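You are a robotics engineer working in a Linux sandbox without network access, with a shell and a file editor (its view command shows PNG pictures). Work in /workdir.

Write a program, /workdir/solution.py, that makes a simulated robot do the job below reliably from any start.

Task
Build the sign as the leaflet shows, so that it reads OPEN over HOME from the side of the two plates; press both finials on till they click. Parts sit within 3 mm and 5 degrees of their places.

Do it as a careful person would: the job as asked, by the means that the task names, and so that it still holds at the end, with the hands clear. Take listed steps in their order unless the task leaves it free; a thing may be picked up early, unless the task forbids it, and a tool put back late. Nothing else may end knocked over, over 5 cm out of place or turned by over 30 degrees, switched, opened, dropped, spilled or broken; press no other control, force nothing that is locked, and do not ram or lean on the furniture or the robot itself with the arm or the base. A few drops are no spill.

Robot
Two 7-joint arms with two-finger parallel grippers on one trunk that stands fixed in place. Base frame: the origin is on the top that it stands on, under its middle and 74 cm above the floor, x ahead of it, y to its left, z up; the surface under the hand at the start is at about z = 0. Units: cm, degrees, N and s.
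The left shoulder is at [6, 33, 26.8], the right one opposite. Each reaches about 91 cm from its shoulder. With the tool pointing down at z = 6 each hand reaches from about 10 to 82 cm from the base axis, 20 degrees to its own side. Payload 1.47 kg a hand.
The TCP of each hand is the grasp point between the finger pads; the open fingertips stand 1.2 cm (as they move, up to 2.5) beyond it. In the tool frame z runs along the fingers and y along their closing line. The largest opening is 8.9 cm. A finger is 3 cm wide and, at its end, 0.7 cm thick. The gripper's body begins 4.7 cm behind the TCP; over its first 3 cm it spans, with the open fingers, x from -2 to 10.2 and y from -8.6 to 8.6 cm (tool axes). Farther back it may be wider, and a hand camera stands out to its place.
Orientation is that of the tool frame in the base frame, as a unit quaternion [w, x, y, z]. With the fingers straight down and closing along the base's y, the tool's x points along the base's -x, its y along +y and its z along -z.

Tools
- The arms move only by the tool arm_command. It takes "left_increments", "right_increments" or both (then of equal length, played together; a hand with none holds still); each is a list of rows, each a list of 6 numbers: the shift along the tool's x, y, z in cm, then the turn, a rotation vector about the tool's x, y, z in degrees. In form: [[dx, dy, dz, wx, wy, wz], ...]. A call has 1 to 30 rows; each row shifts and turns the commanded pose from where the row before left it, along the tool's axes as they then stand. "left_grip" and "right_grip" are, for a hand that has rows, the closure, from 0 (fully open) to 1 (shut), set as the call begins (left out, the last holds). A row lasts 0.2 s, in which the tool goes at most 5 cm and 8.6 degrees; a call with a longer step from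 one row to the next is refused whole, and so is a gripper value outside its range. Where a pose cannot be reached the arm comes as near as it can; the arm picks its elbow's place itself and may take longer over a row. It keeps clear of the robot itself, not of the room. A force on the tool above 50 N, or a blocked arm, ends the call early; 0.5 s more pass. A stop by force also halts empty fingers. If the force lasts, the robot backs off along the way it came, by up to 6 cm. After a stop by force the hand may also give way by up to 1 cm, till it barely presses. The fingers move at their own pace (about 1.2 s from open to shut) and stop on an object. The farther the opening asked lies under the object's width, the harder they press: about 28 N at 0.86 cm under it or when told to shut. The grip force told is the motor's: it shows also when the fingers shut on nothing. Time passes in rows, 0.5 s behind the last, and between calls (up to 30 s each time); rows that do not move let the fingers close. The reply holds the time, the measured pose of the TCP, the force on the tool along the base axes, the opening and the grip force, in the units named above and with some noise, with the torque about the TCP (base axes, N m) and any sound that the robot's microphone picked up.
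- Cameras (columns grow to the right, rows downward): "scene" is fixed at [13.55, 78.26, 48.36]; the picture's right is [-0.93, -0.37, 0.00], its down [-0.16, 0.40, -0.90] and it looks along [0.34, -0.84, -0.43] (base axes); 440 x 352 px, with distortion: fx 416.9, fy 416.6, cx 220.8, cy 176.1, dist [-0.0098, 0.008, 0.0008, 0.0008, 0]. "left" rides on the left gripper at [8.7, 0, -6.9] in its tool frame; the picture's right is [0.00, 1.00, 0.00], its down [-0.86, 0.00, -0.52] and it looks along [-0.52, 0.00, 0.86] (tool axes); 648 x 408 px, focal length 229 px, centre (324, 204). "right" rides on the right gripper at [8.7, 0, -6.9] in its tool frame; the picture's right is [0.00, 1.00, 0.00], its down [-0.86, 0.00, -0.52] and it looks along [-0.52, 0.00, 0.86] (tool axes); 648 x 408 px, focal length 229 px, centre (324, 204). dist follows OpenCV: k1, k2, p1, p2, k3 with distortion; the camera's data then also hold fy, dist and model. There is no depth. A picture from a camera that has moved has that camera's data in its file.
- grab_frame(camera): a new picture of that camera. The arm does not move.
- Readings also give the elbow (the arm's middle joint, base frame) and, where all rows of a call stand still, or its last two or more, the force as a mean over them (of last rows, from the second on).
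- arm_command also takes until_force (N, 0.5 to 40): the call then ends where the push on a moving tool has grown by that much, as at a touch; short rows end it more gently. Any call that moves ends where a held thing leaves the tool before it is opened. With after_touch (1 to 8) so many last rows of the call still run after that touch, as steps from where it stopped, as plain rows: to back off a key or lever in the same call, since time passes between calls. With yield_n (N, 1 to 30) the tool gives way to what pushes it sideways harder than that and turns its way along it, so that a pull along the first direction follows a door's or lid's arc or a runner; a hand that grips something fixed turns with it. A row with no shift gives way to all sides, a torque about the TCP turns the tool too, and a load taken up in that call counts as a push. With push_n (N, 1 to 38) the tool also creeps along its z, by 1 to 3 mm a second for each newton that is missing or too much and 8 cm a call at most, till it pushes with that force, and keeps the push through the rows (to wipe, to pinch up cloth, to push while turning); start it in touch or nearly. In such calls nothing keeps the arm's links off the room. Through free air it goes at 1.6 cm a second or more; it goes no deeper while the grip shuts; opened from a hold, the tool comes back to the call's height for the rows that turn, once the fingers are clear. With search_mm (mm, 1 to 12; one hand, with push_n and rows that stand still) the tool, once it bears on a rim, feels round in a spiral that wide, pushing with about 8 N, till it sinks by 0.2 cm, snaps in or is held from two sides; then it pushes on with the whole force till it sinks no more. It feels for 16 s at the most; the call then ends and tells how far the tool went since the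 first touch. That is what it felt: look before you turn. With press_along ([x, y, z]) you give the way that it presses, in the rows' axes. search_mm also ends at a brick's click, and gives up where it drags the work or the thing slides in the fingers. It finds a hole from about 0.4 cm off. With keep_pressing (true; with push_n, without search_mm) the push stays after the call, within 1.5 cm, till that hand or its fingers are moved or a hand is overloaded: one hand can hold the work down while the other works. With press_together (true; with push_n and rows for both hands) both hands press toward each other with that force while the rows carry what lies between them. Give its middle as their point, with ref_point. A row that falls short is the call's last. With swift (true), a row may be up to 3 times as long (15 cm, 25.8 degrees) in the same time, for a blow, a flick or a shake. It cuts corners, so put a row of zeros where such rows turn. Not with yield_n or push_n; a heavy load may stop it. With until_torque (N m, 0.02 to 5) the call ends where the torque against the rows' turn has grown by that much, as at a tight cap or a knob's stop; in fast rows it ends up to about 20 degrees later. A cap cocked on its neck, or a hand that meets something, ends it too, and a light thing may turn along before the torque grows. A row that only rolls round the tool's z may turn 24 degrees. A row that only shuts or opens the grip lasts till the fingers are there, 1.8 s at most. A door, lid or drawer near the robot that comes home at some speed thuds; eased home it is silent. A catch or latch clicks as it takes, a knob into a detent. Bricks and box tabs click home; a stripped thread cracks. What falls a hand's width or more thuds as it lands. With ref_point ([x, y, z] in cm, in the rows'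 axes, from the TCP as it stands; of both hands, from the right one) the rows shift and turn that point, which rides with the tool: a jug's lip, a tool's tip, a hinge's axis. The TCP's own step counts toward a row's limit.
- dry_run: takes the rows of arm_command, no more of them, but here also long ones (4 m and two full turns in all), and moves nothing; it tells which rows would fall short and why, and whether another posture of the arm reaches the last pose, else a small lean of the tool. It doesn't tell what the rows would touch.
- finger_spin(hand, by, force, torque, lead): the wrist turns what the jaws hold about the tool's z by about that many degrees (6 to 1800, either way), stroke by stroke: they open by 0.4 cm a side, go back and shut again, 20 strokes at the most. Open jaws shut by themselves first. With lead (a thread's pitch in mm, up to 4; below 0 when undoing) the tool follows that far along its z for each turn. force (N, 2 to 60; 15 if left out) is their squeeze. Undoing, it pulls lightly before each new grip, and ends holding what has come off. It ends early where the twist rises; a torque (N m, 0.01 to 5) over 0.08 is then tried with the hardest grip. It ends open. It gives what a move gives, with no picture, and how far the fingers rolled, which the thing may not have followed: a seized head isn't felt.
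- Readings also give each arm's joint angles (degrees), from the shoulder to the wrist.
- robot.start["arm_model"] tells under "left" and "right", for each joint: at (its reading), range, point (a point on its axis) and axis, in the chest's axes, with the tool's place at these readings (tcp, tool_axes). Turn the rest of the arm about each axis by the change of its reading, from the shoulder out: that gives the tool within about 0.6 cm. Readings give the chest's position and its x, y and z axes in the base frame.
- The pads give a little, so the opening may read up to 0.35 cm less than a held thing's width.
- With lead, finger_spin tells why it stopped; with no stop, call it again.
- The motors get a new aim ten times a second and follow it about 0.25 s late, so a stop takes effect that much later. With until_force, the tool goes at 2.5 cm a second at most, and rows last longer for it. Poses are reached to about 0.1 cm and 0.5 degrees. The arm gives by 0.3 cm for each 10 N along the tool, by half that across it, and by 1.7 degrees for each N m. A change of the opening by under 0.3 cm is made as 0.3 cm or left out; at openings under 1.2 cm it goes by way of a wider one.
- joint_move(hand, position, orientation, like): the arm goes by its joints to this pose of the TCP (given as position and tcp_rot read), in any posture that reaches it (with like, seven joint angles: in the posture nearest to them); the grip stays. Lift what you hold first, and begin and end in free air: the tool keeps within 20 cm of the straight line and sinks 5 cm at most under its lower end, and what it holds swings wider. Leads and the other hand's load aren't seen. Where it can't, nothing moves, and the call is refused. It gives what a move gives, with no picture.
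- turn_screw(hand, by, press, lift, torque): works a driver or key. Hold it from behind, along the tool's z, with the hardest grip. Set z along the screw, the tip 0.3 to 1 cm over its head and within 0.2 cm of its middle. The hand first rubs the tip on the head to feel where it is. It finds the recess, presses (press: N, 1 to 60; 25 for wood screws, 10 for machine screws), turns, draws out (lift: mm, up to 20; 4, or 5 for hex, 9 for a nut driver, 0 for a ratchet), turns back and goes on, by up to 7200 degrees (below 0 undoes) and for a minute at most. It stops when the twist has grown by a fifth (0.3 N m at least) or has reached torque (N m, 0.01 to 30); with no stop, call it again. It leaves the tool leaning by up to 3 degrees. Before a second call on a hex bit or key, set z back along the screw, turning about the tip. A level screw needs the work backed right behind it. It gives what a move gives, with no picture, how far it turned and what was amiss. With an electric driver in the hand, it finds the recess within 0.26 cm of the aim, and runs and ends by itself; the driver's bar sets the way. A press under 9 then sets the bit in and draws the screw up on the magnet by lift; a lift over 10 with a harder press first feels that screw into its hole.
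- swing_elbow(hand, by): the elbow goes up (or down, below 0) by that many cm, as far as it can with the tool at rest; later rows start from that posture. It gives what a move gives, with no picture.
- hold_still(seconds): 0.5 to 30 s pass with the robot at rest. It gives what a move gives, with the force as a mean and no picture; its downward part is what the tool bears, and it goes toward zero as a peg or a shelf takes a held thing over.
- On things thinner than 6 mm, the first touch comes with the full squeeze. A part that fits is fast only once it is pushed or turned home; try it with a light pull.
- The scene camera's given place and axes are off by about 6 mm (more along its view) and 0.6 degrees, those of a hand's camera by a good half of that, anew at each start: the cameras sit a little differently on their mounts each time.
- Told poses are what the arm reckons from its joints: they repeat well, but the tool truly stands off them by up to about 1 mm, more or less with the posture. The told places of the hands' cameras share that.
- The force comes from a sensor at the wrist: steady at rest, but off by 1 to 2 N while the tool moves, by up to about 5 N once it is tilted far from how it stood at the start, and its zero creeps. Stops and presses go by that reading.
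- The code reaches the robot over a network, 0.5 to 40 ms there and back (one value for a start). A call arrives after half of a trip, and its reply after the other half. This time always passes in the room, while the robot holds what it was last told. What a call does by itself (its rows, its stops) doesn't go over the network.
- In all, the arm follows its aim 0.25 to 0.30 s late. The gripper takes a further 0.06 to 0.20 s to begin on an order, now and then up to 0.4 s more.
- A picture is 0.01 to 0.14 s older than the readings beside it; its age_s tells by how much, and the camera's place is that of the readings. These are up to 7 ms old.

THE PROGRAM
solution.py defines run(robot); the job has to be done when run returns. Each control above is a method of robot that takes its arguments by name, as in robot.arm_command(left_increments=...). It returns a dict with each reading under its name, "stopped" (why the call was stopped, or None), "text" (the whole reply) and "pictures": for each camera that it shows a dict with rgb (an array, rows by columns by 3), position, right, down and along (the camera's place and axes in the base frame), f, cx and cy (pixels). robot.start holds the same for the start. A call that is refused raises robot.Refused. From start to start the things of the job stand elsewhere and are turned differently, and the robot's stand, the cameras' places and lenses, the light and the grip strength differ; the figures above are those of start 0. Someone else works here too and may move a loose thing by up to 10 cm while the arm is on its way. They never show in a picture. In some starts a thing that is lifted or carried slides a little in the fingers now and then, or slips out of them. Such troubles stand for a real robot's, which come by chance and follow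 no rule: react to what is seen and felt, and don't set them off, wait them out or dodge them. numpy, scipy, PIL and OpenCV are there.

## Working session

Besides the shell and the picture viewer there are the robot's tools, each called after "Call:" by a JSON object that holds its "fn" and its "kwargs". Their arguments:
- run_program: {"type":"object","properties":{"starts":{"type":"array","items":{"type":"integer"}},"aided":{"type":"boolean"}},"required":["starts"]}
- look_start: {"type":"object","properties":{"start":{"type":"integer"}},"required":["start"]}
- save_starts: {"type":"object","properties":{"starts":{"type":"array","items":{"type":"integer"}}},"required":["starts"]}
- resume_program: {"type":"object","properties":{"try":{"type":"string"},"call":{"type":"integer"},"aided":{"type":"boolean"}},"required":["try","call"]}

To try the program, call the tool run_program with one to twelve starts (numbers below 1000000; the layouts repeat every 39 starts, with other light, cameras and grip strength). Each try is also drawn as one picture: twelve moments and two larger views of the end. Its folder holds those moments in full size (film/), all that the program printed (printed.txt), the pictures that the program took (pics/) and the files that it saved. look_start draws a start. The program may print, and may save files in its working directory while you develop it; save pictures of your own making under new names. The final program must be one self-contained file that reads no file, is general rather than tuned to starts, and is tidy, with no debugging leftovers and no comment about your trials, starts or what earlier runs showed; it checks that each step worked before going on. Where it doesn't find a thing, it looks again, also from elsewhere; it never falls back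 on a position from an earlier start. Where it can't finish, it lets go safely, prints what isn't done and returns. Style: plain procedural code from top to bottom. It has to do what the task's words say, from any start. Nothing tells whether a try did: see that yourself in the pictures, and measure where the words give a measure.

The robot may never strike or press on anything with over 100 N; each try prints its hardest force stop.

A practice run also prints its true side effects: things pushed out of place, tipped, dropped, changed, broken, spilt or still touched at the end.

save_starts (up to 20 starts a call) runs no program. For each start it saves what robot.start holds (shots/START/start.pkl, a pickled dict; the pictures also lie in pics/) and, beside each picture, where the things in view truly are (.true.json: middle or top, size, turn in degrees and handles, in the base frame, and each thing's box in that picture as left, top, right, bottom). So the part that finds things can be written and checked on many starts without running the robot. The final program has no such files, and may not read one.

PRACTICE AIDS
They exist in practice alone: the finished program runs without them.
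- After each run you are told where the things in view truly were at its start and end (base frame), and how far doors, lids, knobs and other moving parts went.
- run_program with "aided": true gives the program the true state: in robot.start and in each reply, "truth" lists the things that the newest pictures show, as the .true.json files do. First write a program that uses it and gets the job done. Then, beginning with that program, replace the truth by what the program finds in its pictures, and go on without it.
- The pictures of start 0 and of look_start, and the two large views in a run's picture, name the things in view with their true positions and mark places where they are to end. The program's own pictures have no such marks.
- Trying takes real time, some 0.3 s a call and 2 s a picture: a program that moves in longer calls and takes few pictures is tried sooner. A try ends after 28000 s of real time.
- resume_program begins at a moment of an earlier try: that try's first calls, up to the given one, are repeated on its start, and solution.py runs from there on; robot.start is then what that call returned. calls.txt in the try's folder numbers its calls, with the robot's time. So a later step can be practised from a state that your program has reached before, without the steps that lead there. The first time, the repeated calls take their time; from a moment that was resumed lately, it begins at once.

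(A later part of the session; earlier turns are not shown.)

```bash
cd /workdir; cat src/i_job.py; cat dev/hooks.py dev/scenes.py
```

```text
# ---------------------------------------------------------------- handling parts

def holding():
    load = state["load"]
    return abs(gap_of(load["hand"]) - load["width"]) < 0.6 and state["reading"][load["hand"] + "_grasp_force"] > 5


def take(part, plan):
    """Grips a part and lifts it; tells whether it is in the hand."""
    hand, spot = plan["hand"], middle_of(part["kind"], part["pose"])[:3, 3]
    if not go_to(hand, plan["posture"], plan["width"] + JAW_PLAY):
        return False
    for share in (0.45, 0, None):
        view, short = look(hand), False
        gone = [each for each in loose() if (not still_there(each, view) if each is part else vanished(each, view))]
        if share is not None and not gone:
            goal = moved(part["pose"] @ plan["grip"], share * plan["out"])
            glide(hand, goal, 1.2, **({} if share else {"until_force": 6}))
            if not near(tool(hand), goal, 0.7, 3):
                state["missed"].append((hand, plan["posture"]))
                gone, short = [part] * bool(state["reading"]["stopped"]), True
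        if gone or short:
            withdraw(hand)
            if gone:
                find_again(gone, spot, AS_LAID)
            return False
    play(hand, [[0.0] * 6], 0)
    offset = (inv(goal) @ tool(hand))[:3, 3] * (1, 0, 1)
    state["load"] = {"part": part, "kind": part["kind"], "hand": hand, "width": plan["width"], "origin": part["pose"],
                     "pose": inv(plan["grip"] @ shift(*offset)), "astray": False}
    part.update(pose=None, traces=[] if holding() else part["traces"])
    if holding() and glide(hand, moved(tool(hand), plan["out"]), 1.5) and holding():
        see_held(look(hand))
        if not state["load"]["astray"]:
            return True
    give_up_load()
    return False


def bring(goals, rise):
    """Carries the held part to above one of the goal poses; gives the index of that pose, or None."""
    load = state["load"]
    for _ in range(2):
        (index,), (posture,), (cost,) = put_options(load["hand"], load["part"], inv(load["pose"])[None],
                                                    np.array([load["width"]]), goals, rise)
        if holding() and np.isfinite(cost) and travel(load["hand"], posture) and holding():
            return index
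    return None


def open_hand(pose):
    """Releases the held part, which is then at this pose."""
    load, state["load"] = state["load"], None
    set_gap(load["hand"], load["width"] + RELEASE_PLAY)
    load["part"]["pose"] = pose


def put_down(places, drop=0.0):
    """Sets the held part down at one of these places, or lets it drop that far; tells whether it did."""
    load = state["load"]
    hand, index = load["hand"], bring(shift(z=drop) @ places, 7 if load["astray"] else 4)
    if index is None:
        return False
    see_held(look(hand))
    goal = shift(z=drop) @ places[index] @ inv(load["pose"])
    glide(hand, moved(goal, 1.2 * UP), 0.5, until_force=3)
    glide(hand, moved(goal, -0.4 * UP), 0.2, until_force=3)
    if not holding():
        return False
    open_hand(places[index])
    withdraw(hand)
    if load["astray"]:
        load["part"]["regrips"] = load["part"].get("regrips", 0) + 1
        find_again([load["part"]], places[index][:3, 3], AS_LAID)
    return True


def give_up_load():
    """Frees the hand: it sets its part down in the open, or where it was, or just below. A part
    that has left the hand in another way is looked for."""
    load = state["load"]
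    hand = load["hand"]
    if any(holding() and put_down(np.r_[open_places(load["part"]), load["origin"][None]], drop) for drop in (0, 1.5)):
        return
    if holding():
        glide(hand, moved(tool(hand), -tool(hand)[2, 3] * UP), 0.5, until_force=3)
    spot = tool(hand)[:3, 3]
    open_hand(None)
    withdraw(hand)
    find_again([load["part"]], spot, FALLEN)


def move_over(part, places):
    """Takes a part to one of these places on the table; tells whether there was a way to try."""
    plan = plan_carry(part, pick_options(part), places, 4)
    if plan and take(part, plan) and not put_down(places):
        give_up_load()
    return plan is not None


def clear_round(part):
    """Moves the nearest loose neighbour of a part away; tells whether there was a way to try."""
    points = apply(part["pose"], part_points(part["kind"]))
    gaps = [(distances(points, part_obstacles(each["kind"], each["pose"])).min(), each)
            for each in loose() if each is not part]
    return any(move_over(each, open_places(each)) for gap, each in sorted(gaps, key=lambda pair: pair[0]) if gap < 8)


def shove(part):
    """Pushes a part that can't be gripped where it lies into the open; tells whether there was a way to try."""
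    points = apply(part["pose"], part_points(part["kind"]))
    middle = np.r_[points.mean(0)[:2], max(points[:, 2].min(), 0) + 0.5]
    for pull in free_pulls(part):
        way = unit(pull)
        behind = middle + way * (((points - middle) @ way).min() - 2.2)
        plan = plan_touch(behind, (0, 20, 40, 55), part, pull + 1.2 * way)
        if plan and go_to(hand := plan["hand"], plan["posture"], 0):
            if glide(hand, shift(*behind) @ plan["way"], 0.5, until_force=4):
                glide(hand, moved(tool(hand), pull + 1.2 * way), 0.5, until_force=6)
            withdraw(hand)
            find_again([part], middle + pull, FALLEN)
            return True
    return False


def free_up(part):
    """Tries to make a way to grip a part: by moving what crowds it, by shoving it, or else by one
    more look at how it lies. Tells whether there was a way to try."""
    crowded = len(options_among(part, sign_parts())) > len(pick_options(part))
    if crowded and clear_round(part) or shove(part) or clear_round(part):
        return True
    if len(part["traces"]) > 2:
        return False
    return find_again([part], part["pose"][:3, 3], AS_LAID)


def roll_over(rail):
    """Turns the fallen rail about its length and lets it go, so that it tips onto its next face. Tells
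    whether there was a way to try."""
    rest = resting("rail", turn(x=40 if abs(rail["pose"][2, 2]) < 0.5 else 115))
    if not any(move_over(rail, shift(z=drop) @ open_places(rail, rest)) for drop in (0.5, 2, 3.5)):
        return False
    if rail["pose"] is not None:
        find_again([rail], rail["pose"][:3, 3], FALLEN)
    return True


# ---------------------------------------------------------------- seating parts

# A part may stop this far above its seat and drop the rest of the way. A plate goes in leaning, which
# keeps the hand off the rail.
LEEWAY, PLATE_LEAN = 0.7, 20
# Where a part is tried in turn: along the pads and across them.
PROBES = np.array([(0, 0), (1, 0), (-1, 0), (0, 1), (0, -1), (1, 1), (-1, -1), (1, -1), (-1, 1), (2, 0), (-2, 0)]) * (0.16, 0.13)


def base_in_sight(base, clear=True):
    """Takes a new picture and gives the pose of the base, or None. While the held part stands clear
    of the base's edges, its place in the hand is noted too."""
    load = state["load"]
    view = look(load["hand"])
    if not holding():
        return None
    if clear:
        see_held(view)
    return see_base(base, view, part_obstacles(load["kind"], view["tool"] @ load["pose"]))


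def above(hand, goal):
    return tool(hand)[2, 3] - goal[2, 3]


def feel_in(step, entry):
    """Lowers the held part into its seat. Where it meets the rim, it is lifted and tried a little to
    one side. Tells whether it got there, or None if the seat doesn't show."""
    load, depth = state["load"], step["depth"]
    hand = load["hand"]
    for height in (1.3, 0.4, 0.2):
        shown = base_in_sight(step["base"], height > 1)
        if shown is None or load["astray"]:
            return None
        goal = shown @ entry @ inv(load["pose"])
        glide(hand, moved(goal, (depth + height) * UP), 0.5, until_force=5)
    across = unit(goal[:3, 1] * (1, 1, 0))
    for i, probe in enumerate(PROBES @ (np.cross(across, UP), across)):
        if i:
            glide(hand, moved(tool(hand), max(0.3, depth + 0.25 - above(hand, goal)) * UP), 0.5)
            glide(hand, moved(goal, probe + above(hand, goal) * UP), 0.5)
        glide(hand, moved(goal, probe - 0.4 * UP), 0.15, until_force=8)
        if not holding() or above(hand, goal) < LEEWAY:
            return holding()
        if not i and load["kind"] != "finial" and note_touch(above(hand, goal) - depth + 0.04):
            break
    return False


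def note_touch(early):
    """A slide along the line of sight hardly shows in a picture, but the held part then meets a rim
    this much early or late. Tells whether that has changed what is known of its place in the hand."""
    load = state["load"]
    pose = tool(load["hand"])
    sight = unit(apply(load["pose"], (0, 0, FOOT)) - MOUNT[:3, 3])
    slid = 0.27 < abs(early) < 0.9 and sight @ pose[2, :3] < -0.45
    if slid:
        load["pose"] = moved(load["pose"], -early * sight / (sight @ pose[2, :3]))
    load["astray"] = early >= 0.9
    return slid or load["astray"]


def feel_into_groove(step, entry):
    """Lowers one end of the held plate into its slot, slides it up to the end of the slot and lowers
    the other end. Tells whether it got there, or None if the slot doesn't show."""
    load = state["load"]
    hand, end = load["hand"], shift(SIZE[load["kind"]][0] / 2)
    level = inv(step["entry"]) @ entry
    rolled = end @ turn(y=np.degrees(0.4 / end[0, 3])) @ inv(end) @ level
    for height in (1.8, 1.0):
        shown = base_in_sight(step["base"], height > 1)
        if shown is None or load["astray"]:
            return None
        place, grip = shown @ step["entry"], inv(load["pose"])
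        glide(hand, moved(place @ shift(-0.45) @ rolled @ grip, height * UP), 0.5)
    start = moved(place @ shift(-0.45) @ rolled @ grip, 0.1 * UP)
    if not glide(hand, start, 0.2, until_force=4):
        return False
    glide(hand, moved(start, 0.8 * place[:3, 0]), 0.05, until_force=3)
    along = shift((tool(hand) - start)[:3, 3] @ place[:3, 0] - 0.45)
    glide(hand, moved(place @ along @ level @ grip, 0.1 * UP), 0.1, until_force=4)
    wedged = shown @ shift(0, -0.18, -0.12) @ step["entry"] @ along @ turn(x=-4) @ level @ grip
    glide(hand, moved(wedged, -0.1 * UP), 0.05, until_force=6)
    return holding() and above(hand, wedged) < 0.2


def feel_onto_pins(step, entry):
    """Lowers the held rail onto the posts. It hides them, so they are seen from both sides beforehand.
    Sliding would only drag the loose posts along, so it is lifted between tries. Tells whether it
    got there, or None if the posts don't show."""
    load, plinth, depth = state["load"], step["base"], step["depth"]
    hand, start, sights = load["hand"], tool(load["hand"]), []
    for side in (1, -1):
        aside = moved(start, side * 7 * plinth["pose"][:3, 1])
        if hand_room(aside[None], gap_of(hand), obstacles_for(hand))[0] > 1 and glide(hand, aside, 2.0):
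            sights.append(base_in_sight(plinth))
    sights = [pose for pose in sights if pose is not None]
    glide(hand, start, 2.0)
    if not sights:
        return None
    seat = halfway(sights[0], sights[-1]) @ entry
    misses = [shift(x, y) for x, y in [(0, 0)] + arc(0, 0, 0.2, 0.2)[::6]] + [turn(z=0.6), turn(z=-0.6)]
    for miss in misses + [shift(x, y) for x, y in arc(0, 0, 0.35, 0.35)[::3]]:
        if not holding():
            break
        see_held(look(hand))
        goal = seat @ miss @ inv(load["pose"])
        glide(hand, moved(goal, (depth + 0.4) * UP), 0.5)
        moment = np.array(state["reading"][hand + "_moment"])
        if (glide(hand, moved(goal, (depth - 0.6) * UP), 0.2, until_force=3)
                and abs((state["reading"][hand + "_moment"] - moment) @ seat[:3, 1]) < 0.15):
            glide(hand, moved(goal, -0.4 * UP), 0.2, until_force=8)
            if above(hand, goal) < LEEWAY:
                return holding()
        glide(hand, moved(tool(hand), (depth + 0.9 - above(hand, goal)) * UP), 0.5)
    return False


def tip_upright(hand, plinth):
    """Pushes a plate that leans in its slot upright with the front finger, so that it drops in. The
    hand leans further as it does so, which keeps it off the rail."""
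    tips = shift(*apply(tool(hand), (0, 0, fingertip(gap_of(hand)))))
    axes = tips @ turn(z=heading(plinth[:3, 0]))
    front = apply(inv(plinth), tips[:3, 3])[1] - gap_of(hand) / 2 * np.cos(np.radians(PLATE_LEAN + 7))
    glide(hand, axes @ shift(0, PLATE_Y - 0.9 - front, -0.1) @ turn(x=11) @ inv(axes) @ tool(hand), 0.1, until_force=4)


def press(part, force):
    """Presses on the top of a seated part with the shut fingers, and keeps up the push unless it clicks
    at once. The stroke is long, as the arm gives."""
    top, clicks = (0, 0, SIZE[part["kind"]][2]), state["clicks"]
    plan = plan_touch(apply(part["pose"], top) + 0.6 * UP, (0, 15), part, -0.8 * UP)
    if plan and go_to(hand := plan["hand"], plan["posture"], 0):
        see_base(part["base"], look(hand), [])
        goal = shift(*apply(part["pose"], top)) @ plan["way"]
        glide(hand, moved(goal, UP), 1.0)
        glide(hand, moved(goal, -3.3 * UP), 0.15, until_force=force + 2)
        if state["clicks"] == clicks and above(hand, goal) > -0.7:
            play(hand, [[0.0] * 6] * 10, push_n=force, press_along=(-goal[2, :3]).tolist())
        glide(hand, moved(goal, 7 * UP), 1.0)


def insert(step):
    """Puts the held part into its seat; tells whether it left the hand there."""
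    load, base = state["load"], step["base"]
    hand, kind = load["hand"], load["kind"]
    for _ in range(3):
        index = bring(step_goals(step), step["depth"] + 2.5)
        if index is None:
            return False
        feel = feel_onto_pins if kind == "rail" else feel_into_groove if kind in PLATE_X else feel_in
        entered = feel(step, turned_alike(kind, step["entry"])[index])
        if entered or not holding():
            if entered and kind == "finial":
                glide(hand, moved(tool(hand), -2 * UP), 0.1, until_force=24)
            open_hand(base["pose"] @ step["seat"])
            if entered and kind in PLATE_X:
                tip_upright(hand, base["pose"])
            withdraw(hand)
            return True
        glide(hand, moved(tool(hand), UP * (10 if entered is None else 2.5)), 1.0)
        if load["astray"] or entered is None and not find_sign([look(hand)]):
            return False
    return False


def confirm(part, base, seat, hand):
    """Looks at a part that was just put in, if need be from other sides. Notes it as seated if it
    is, and else finds out where it is."""
    kind = part["kind"]
    views = [] if kind in GLYPHS else [look(hand)]
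    for azimuth in (60, 120, None):
        if views and sits(part, base, seat, views[-1]):
            part.update(base=base, seat=seat, pose=base["pose"] @ seat)
            state["seated"].append(part)
            return True
        if azimuth:
            views += visit([viewpoint(middle_of(kind, part["pose"])[:3, 3], heading(base["pose"][:3, 0]) + azimuth,
                                      12, 15, (0, -25, 25))])
    views, cover = views or [look(hand)], cover_for(part)
    tilt = 100 / max(SIZE[kind])
    tilts = [np.eye(4), turn(x=20), turn(x=-20)] + [turn(y=k * tilt) for k in (-2, -1, 1, 2)]
    poses = [refine(kind, moved(part["pose"], height * UP) @ each, views, ANYHOW, reaches=(8, 6, 4, 3, 2, 2), cover=cover)
             for height in (0, 0.8, 1.6) for each in tilts]
    part["pose"] = max(poses, key=lambda pose: match(kind, pose, views, cover))
    if match(kind, part["pose"], views, cover)[1] < LEAST_MATCH[COLOUR[kind]] + 0.1:
        find_again([part], part["pose"][:3, 3], FALLEN)
    return False


# ---------------------------------------------------------------- the job

def leaflet_steps():
    """For each step: the part, the base that takes it and its seat there; the pose in which it is
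    let go and how deep it has gone in by then."""
    plinth, rail = state["parts"][:2]
    row = shift(0, ROW_Y, SIZE["plinth"][2] - SLOT_DEPTH)
    top = shift(z=SIZE["rail"][2])
    pin = SIZE["post"][2] - SHOULDER
    steps = [(kind, plinth, row @ shift(x), SLOT_DEPTH) for kind, x in zip("HOME", LETTER_X)]
    steps += [("post", plinth, row @ shift(x), SLOT_DEPTH) for x in POST_X]
    steps += [("rail", plinth, row @ shift(z=SHOULDER), pin)]
    steps += [("finial", rail, top @ shift(x), pin - top[2, 3]) for x in POST_X]
    steps += [(kind, rail, top @ shift(x, 0, -SLOT_DEPTH), SLOT_DEPTH) for kind, x in zip("OPEN", LETTER_X)]
    steps = [{"kind": kind, "base": base, "seat": seat, "entry": seat, "depth": depth} for kind, base, seat, depth in steps]
    return steps + [{"kind": kind, "base": plinth, "seat": shift(x, PLATE_Y, row[2, 3]), "depth": 0.5,
                     "entry": shift(x, PLATE_Y + 0.25, 2.77) @ turn(x=PLATE_LEAN)} for kind, x in PLATE_X.items()]


def step_goals(step):
    return turned_alike(step["kind"], step["base"]["pose"] @ step["entry"])


def attempt(step):
    """Makes one move towards a step of the leaflet: gives the part if that seated it, False if
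    there is more to try, and None if nothing can be done."""
    kind, goals, rise = step["kind"], step_goals(step), step["depth"] + 2.5
    if not any(part["kind"] == kind for part in loose()):
        return False if look_all_over([part for part in lost(state["parts"]) if part["kind"] == kind], [], (FALLEN, PROPPED)) else None
    shut_in = shut_in_by(kind, step["base"]["pose"] @ step["seat"])
    parts = [part for part in shut_in if part["kind"] == kind] or [part for part in loose() if part["kind"] == kind]
    plan, part = min(((plan_carry(part, pick_options(part), goals, rise), part) for part in parts),
                     key=lambda pair: cost_of(pair[0]))
    if any(move_over(each, open_places(each)) or clear_round(each) for each in shut_in if each is not part):
        return False
    fallen = COLOUR[kind] != "blue" and part["pose"][2, 2] < 0.97
    hard = cost_of(plan) > (HARD_PLATE_CARRY if kind in PLATE_X else HARD_CARRY) and not part.get("stopped_over")
    if kind == "rail" and part["pose"][2, 2] < 0.7:
        return False if roll_over(part) or free_up(part) else None
    if plan is None or fallen or hard:
        part["stopped_over"] = True
        if move_over(part, best_stopovers(part, goals, rise)):
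            return False
    if plan is None:
        return False if free_up(part) else None
    if not take(part, plan):
        return False
    if not insert(step):
        give_up_load()
        return False
    return confirm(part, step["base"], step["seat"], plan["hand"]) and part


def build(step):
    """Does one step of the leaflet; tells whether it is done."""
    clicks, state["missed"] = state["clicks"], []
    for _ in range(12):
        part = attempt(step)
        if part is not False:
            break
    if part and step["kind"] == "finial":
        for force in (28, 38, 38):
            if state["clicks"] == clicks:
                press(part, force)
        return state["clicks"] > clicks
    return bool(part)


def run(robot):
    kinds = ["plinth", "rail", "day", "time", "post", "post", "finial", "finial", *"HOMEOPEN"]
    state.update(robot=robot, reading=robot.start, arm_model=robot.start["arm_model"],
                 chest=np.array(robot.start["chest position"]), leaflet=None, sides=(-44, 46),
                 parts=[{"kind": kind, "pose": None, "traces": []} for kind in kinds], seated=[],
                 load=None, missed=[], clicks=0, dice=np.random.default_rng(0), aimed=dict.fromkeys(HANDS, np.eye(4)),
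                 camera_error=dict.fromkeys(HANDS, np.eye(4)), bias=dict.fromkeys(HANDS, np.zeros(3)))
    undone = leaflet_steps()
    if survey():
        while undone and build(undone[0]):
            undone.pop(0)
        undone += missing_from_sign()
        for hand in sorted(HANDS, key=parked):
            park(hand)
    print("Not done: " + ", ".join(each["kind"] for each in undone) if undone else "The sign is built.")


# ================================================================ DEV HOOKS
import pickle, time, os, traceback
np.set_printoptions(legacy="1.25", precision=2, suppress=True, linewidth=220)
_log = open("log.txt", "w")
_n = [0]; _calls = []
def L(*a):
    print(_n[0], f"t{state['reading']['clock']:.0f} c{time.process_time():.0f}", *a, file=_log, flush=True)
def _f(T): return f"{T[:3,3]}{rotvec(T).round(1)}"
class _R:
    def __init__(s, r): s._r = r; s.start = r.start; s.Refused = r.Refused
    def __getattr__(s, k):
        f = getattr(s._r, k)
        def g(**a):
            try: r = f(**a)
            except s.Refused as e:
                L("REFUSED", k, e); raise
            _n[0] += 1
            if state["reading"]["clock"] > CAP: raise TimeoutError("cap")
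            if k != "dry_run": _calls.append((k, a, {x: y for x, y in r.items() if x not in ("pictures", "text", "truth")}, {c: {x: y for x, y in p.items() if x != "rgb"} for c, p in r.get("pictures", {}).items()}))
            if k == "dry_run": return r
            if "truth" in r: state["truth"] = r["truth"]
            if k != "grab_frame":
                h = a.get("hand") or ("left" if "left_increments" in a else "right")
                extra = [x for x in r["text"].split("\n") if any(w in x.lower() for w in ("sound", "click", "thud", "felt", "search", "slid", "heard"))]
                keys = {x: y for x, y in r.items() if x not in s.start and x not in ("pictures", "text", "truth", "stopped") and "mean force" not in x and "joints allow" not in x}
                if r["stopped"] or extra or keys or "until_force" in a or "push_n" in a:
                    L("   ", k, h[0], {x: y for x, y in a.items() if "incr" not in x and x not in ("position", "orientation", "like", "hand")}, "stop:", r["stopped"] and r["stopped"][11:90], r[h + "_position"], "F", r[h + "_contact_force"], *(["M", r[h + "_moment"]] if state["load"] and state["load"]["kind"] == "rail" else []), "gap", r[h + "_finger_gap"], extra, keys)
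                open("texts.txt", "a").write(f"#{_n[0]} {k}\n{r['text']}\n")
            return r
        return g
def _wrap(name, show):
    f = globals()[name]
    def g(*a, **k):
        r = f(*a, **k)
        try:
            m = show(r, *a, **k)
            if m is not None: L(name, m)
        except Exception: L(name, "LOGERR", traceback.format_exc()[-300:])
        return r
    globals()[name] = g
def _snap(name):
    pickle.dump({k: v for k, v in state.items() if k not in ("robot", "truth")} | {"reading": {k: v for k, v in state["reading"].items() if k not in ("pictures", "truth")}}, open(name, "wb"))
os.makedirs("snap", exist_ok=True)
def _near(p):
    T = state.get("truth")
    if not T: return ""
    t = min(T, key=lambda t: length(np.array(t["centre"]) - p))
    return f"truth {t['name'][-8:]} d{np.array(t['centre']) - p} yaw {t['yaw']} tilt {t['tilt']}"
_wrap("look", lambda r, hand: (state.update(tr=state.get("truth")), _seen.extend(state.get("truth") or []), _snap(f"snap/look{_n[0]:04d}.pkl"))[2])
_seen = []
DROP, CAP = 0, 1450
_rng = np.random.default_rng()
_take = take
def take(part, plan):
    r = _take(part, plan)
    if r and not part.get("dropped") and _rng.random() < (DROP.get(part["kind"], DROP.get(COLOUR[part["kind"]], 0)) if DROP else 0):
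        part["dropped"] = True; h = plan["hand"]
        glide(h, moved(tool(h), UP * _rng.uniform(0, 5)) @ turn(*_rng.normal(size=3) * 5), 1.5)
        set_gap(h, plan["width"] + 1); play(h, [[0.0] * 6], 0); L("DROPPED", part["kind"]); _seen.clear()
    return r
SEATDROP = 0
_bring = bring
def bring(goals, rise):
    r = _bring(goals, rise); ld = state["load"]; part = ld["part"]
    if r is not None and rise != 4 and not part.get("dropped") and _rng.random() < (SEATDROP.get(part["kind"], SEATDROP.get(COLOUR[part["kind"]], 0)) if SEATDROP else 0):
        part["dropped"] = True; h = ld["hand"]
        glide(h, moved(tool(h), np.array([_rng.uniform(-1.5, 0), _rng.uniform(-2, 2), 1])) @ turn(*_rng.normal(size=3) * 4), 1.5)
        set_gap(h, ld["width"] + 1); play(h, [[0.0] * 6], 0); L("DROPPED at seat", part["kind"]); _seen.clear()
        return None
    return r
def _off(p):
    if not _seen: return ""
    c = middle_of(p["kind"], p["pose"])[:3, 3]
    t = min(_seen[::-1], key=lambda t: length(np.array(t["centre"]) - c))
    return f"<{t['name'][-5:]} {length(np.array(t['centre']) - c):.1f} tilt {t['tilt']}>"
_wrap("find_plinth", lambda r, v: (r, state["parts"][0]["pose"] is not None and _f(state["parts"][0]["pose"])))
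_wrap("calibrate", lambda r, v: _f(state["parts"][0]["pose"]) + " ".join(_f(state["camera_error"][h]) for h in HANDS))
_wrap("locate", lambda r, parts, views, rests: None if not parts else f"{len(views)}v m{rests} " + " ".join(p["kind"] + (" MISSING" if p["pose"] is None else f"{p['pose'][:3,3].round(1)}{rotvec(p['pose']).round(0) if rests else ''}{p['excess'] + LEAST_MATCH[COLOUR[p['kind']]]:.2f}/{p['lead']:.0f}" + (_off(p) if rests else "")) for p in parts))
_wrap("plan_carry", lambda r, part, *a: part["kind"] + (" none" if r is None else f" {r['hand']} cost {r['cost']:.1f} grip {_f(r['grip'])} out {r['out']}"))
_wrap("trace", lambda r, hand, q: f"{hand} {q} -> {joints(hand)}")
_wrap("stopovers", lambda r, part, rest, *a: f"up {rest[2,:3].round()} {len(r[0])} {r[1]:.1f}")
_wrap("print_side", lambda r, *a: f"{r:.3f}")
_wrap("travel", lambda r, hand, q: None if r else f"FAILED {hand} {joints(hand)} -> {q}")
_wrap("still_there", lambda r, part, view: f"{r} {part['kind']} {refit(part, view)[1] * LEAST_MATCH[COLOUR[part['kind']]]:.2f} {part['pose'][:3,3]} " + _near(middle_of(part["kind"], part["pose"])[:3, 3]))
_wrap("vanished", lambda r, part, view: None if not r else f"{part['kind']} {refit(part, view)[1]:.2f} {part['pose'][:3,3]} " + _near(middle_of(part["kind"], part["pose"])[:3, 3]))
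_see_held = see_held
def see_held(view):
    ld = state["load"]
    if SCENE.get("slide") and not ld["part"].get("fooled") and _rng.random() < SCENE["slide"]:
        ld["part"]["fooled"] = True; ld["pose"] = shift(z=-_rng.uniform(1.8, 3)) @ ld["pose"]; L("FOOLED")
    old = ld["pose"]; _see_held(view); r = ld["pose"]
    L("see_held", f"{crosswise_share(ld and view, ld['kind'], view['tool'] @ r):.2f} moved {(r[:3,3] - old[:3,3])}{rotvec(r @ inv(old)).round(1)} " + ("" if near(r, old, 0.25, 2.5) else "SLID ") + "ASTRAY " * bool(ld["astray"]) + _near(middle_of(ld['kind'], view['tool'] @ r)[:3, 3]))
_wrap("see_sign", lambda r, view, cover: ("NONE" if r is None else _f(inv(state["parts"][0]["pose"]) @ r @ state["parts"][0]["pose"])))
_wrap("sits", lambda r, part, base, seat, view: f"{r} {part['kind']} " + _near(middle_of(part["kind"], base["pose"] @ seat)[:3, 3]))
#_wrap("aim", lambda r, base, entry, *a: None if r is None else f"miss {tool(state['load']['hand'])[:3,3] - r[:3,3]} {rotvec(tool(state['load']['hand']) @ inv(r))}")
_wrap("above", lambda r, hand, goal: f"{tool(hand)[:3,3] - goal[:3,3]}")
for _name in ("take", "move_over", "clear_round", "confirm", "press", "shove", "roll_over", "free_up"): _wrap(_name, lambda r, part, *a: f"{part['kind']} {r}")
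for _name in ("put_down", "feel_in", "feel_onto_pins", "feel_into_groove", "note_touch", "give_up_load", "find_sign"): _wrap(_name, lambda r, *a: f"{r}")
_wrap("missing_from_sign", lambda r: [p["kind"] for p in r])
_wrap("refit", lambda r, part, view: f"{part['kind']} {r[1]:.2f}" if "seat" in part else None)
_wrap("shut_in_by", lambda r, *a: [p["kind"] for p in r] or None)
_wrap("holding", lambda r: None if r else f"LOST {state['load']['kind']} gap {gap_of(state['load']['hand'])} at {tool(state['load']['hand'])[:3,3]}")
_wrap("find_again", lambda r, parts, near, fallen: f"{[p['kind'] for p in parts]} {r} near {near} fallen {fallen}")
_build = build
_step = [0]
def build(step):
    _step[0] += 1
    if _step[0] < FIRST or ONLY and _step[0] not in ONLY: return True
    if SCENE.get("roll") and step["kind"] == "rail":
        rail = state["parts"][1]; spot = rail["pose"]
        for angle in SCENE["roll"]:
            L("FORCED ROLL", angle, any(move_over(rail, shift(z=drop) @ open_places(rail, resting("rail", turn(x=angle)))) for drop in (1, 2.5, 4, 5.5)))
            find_again([rail], rail["pose"][:3, 3], FALLEN)
    if _step[0] > LAST: return False
    _snap(f"snap/step{_step[0]:02d}.pkl"); L("=== STEP", _step[0], step["kind"])
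    return _build(step)
_run = run
FIRST, LAST, RESUME, FIX = 1, 99, None, False
SCENES, SCENE, ONLY = {}, {}, None
def run(robot):
    global leaflet_steps, survey, SCENE, ONLY, SEATDROP, DROP
    SCENE = next((v for k, v in SCENES.items() if length(np.array(k) - (robot.start["left_position"] + robot.start["right_position"])) < 0.15), {})
    print(SCENE, end=" ")
    ONLY, SEATDROP, DROP = SCENE.get("only"), SCENE.get("seatdrop", SEATDROP), SCENE.get("drop", DROP)
    if RESUME:
        _steps = leaflet_steps
        def leaflet_steps():
            if _n[0] == 0:
                old = pickle.loads(RESUME); _n[0] = RESUME_CALL
                state.update({k: v for k, v in old.items() if k != "reading"})
            return _steps()
        survey = lambda: True
    try: _run(_R(robot))
    except Exception: print(traceback.format_exc()[-900:])
    L("END"); _snap("snap/end.pkl"); pickle.dump(_calls, open("calls.pkl", "wb"))
import pickle,sys
def line(S):
    o={}
    for s,v in S.items():
        st=pickle.load(open(f'/workdir/shots/{s}/start.pkl','rb')); o[tuple(st['left_position']+st['right_position'])]=v
    return 'SCENES = '+repr(o)
print(line(eval(sys.argv[1])))
```

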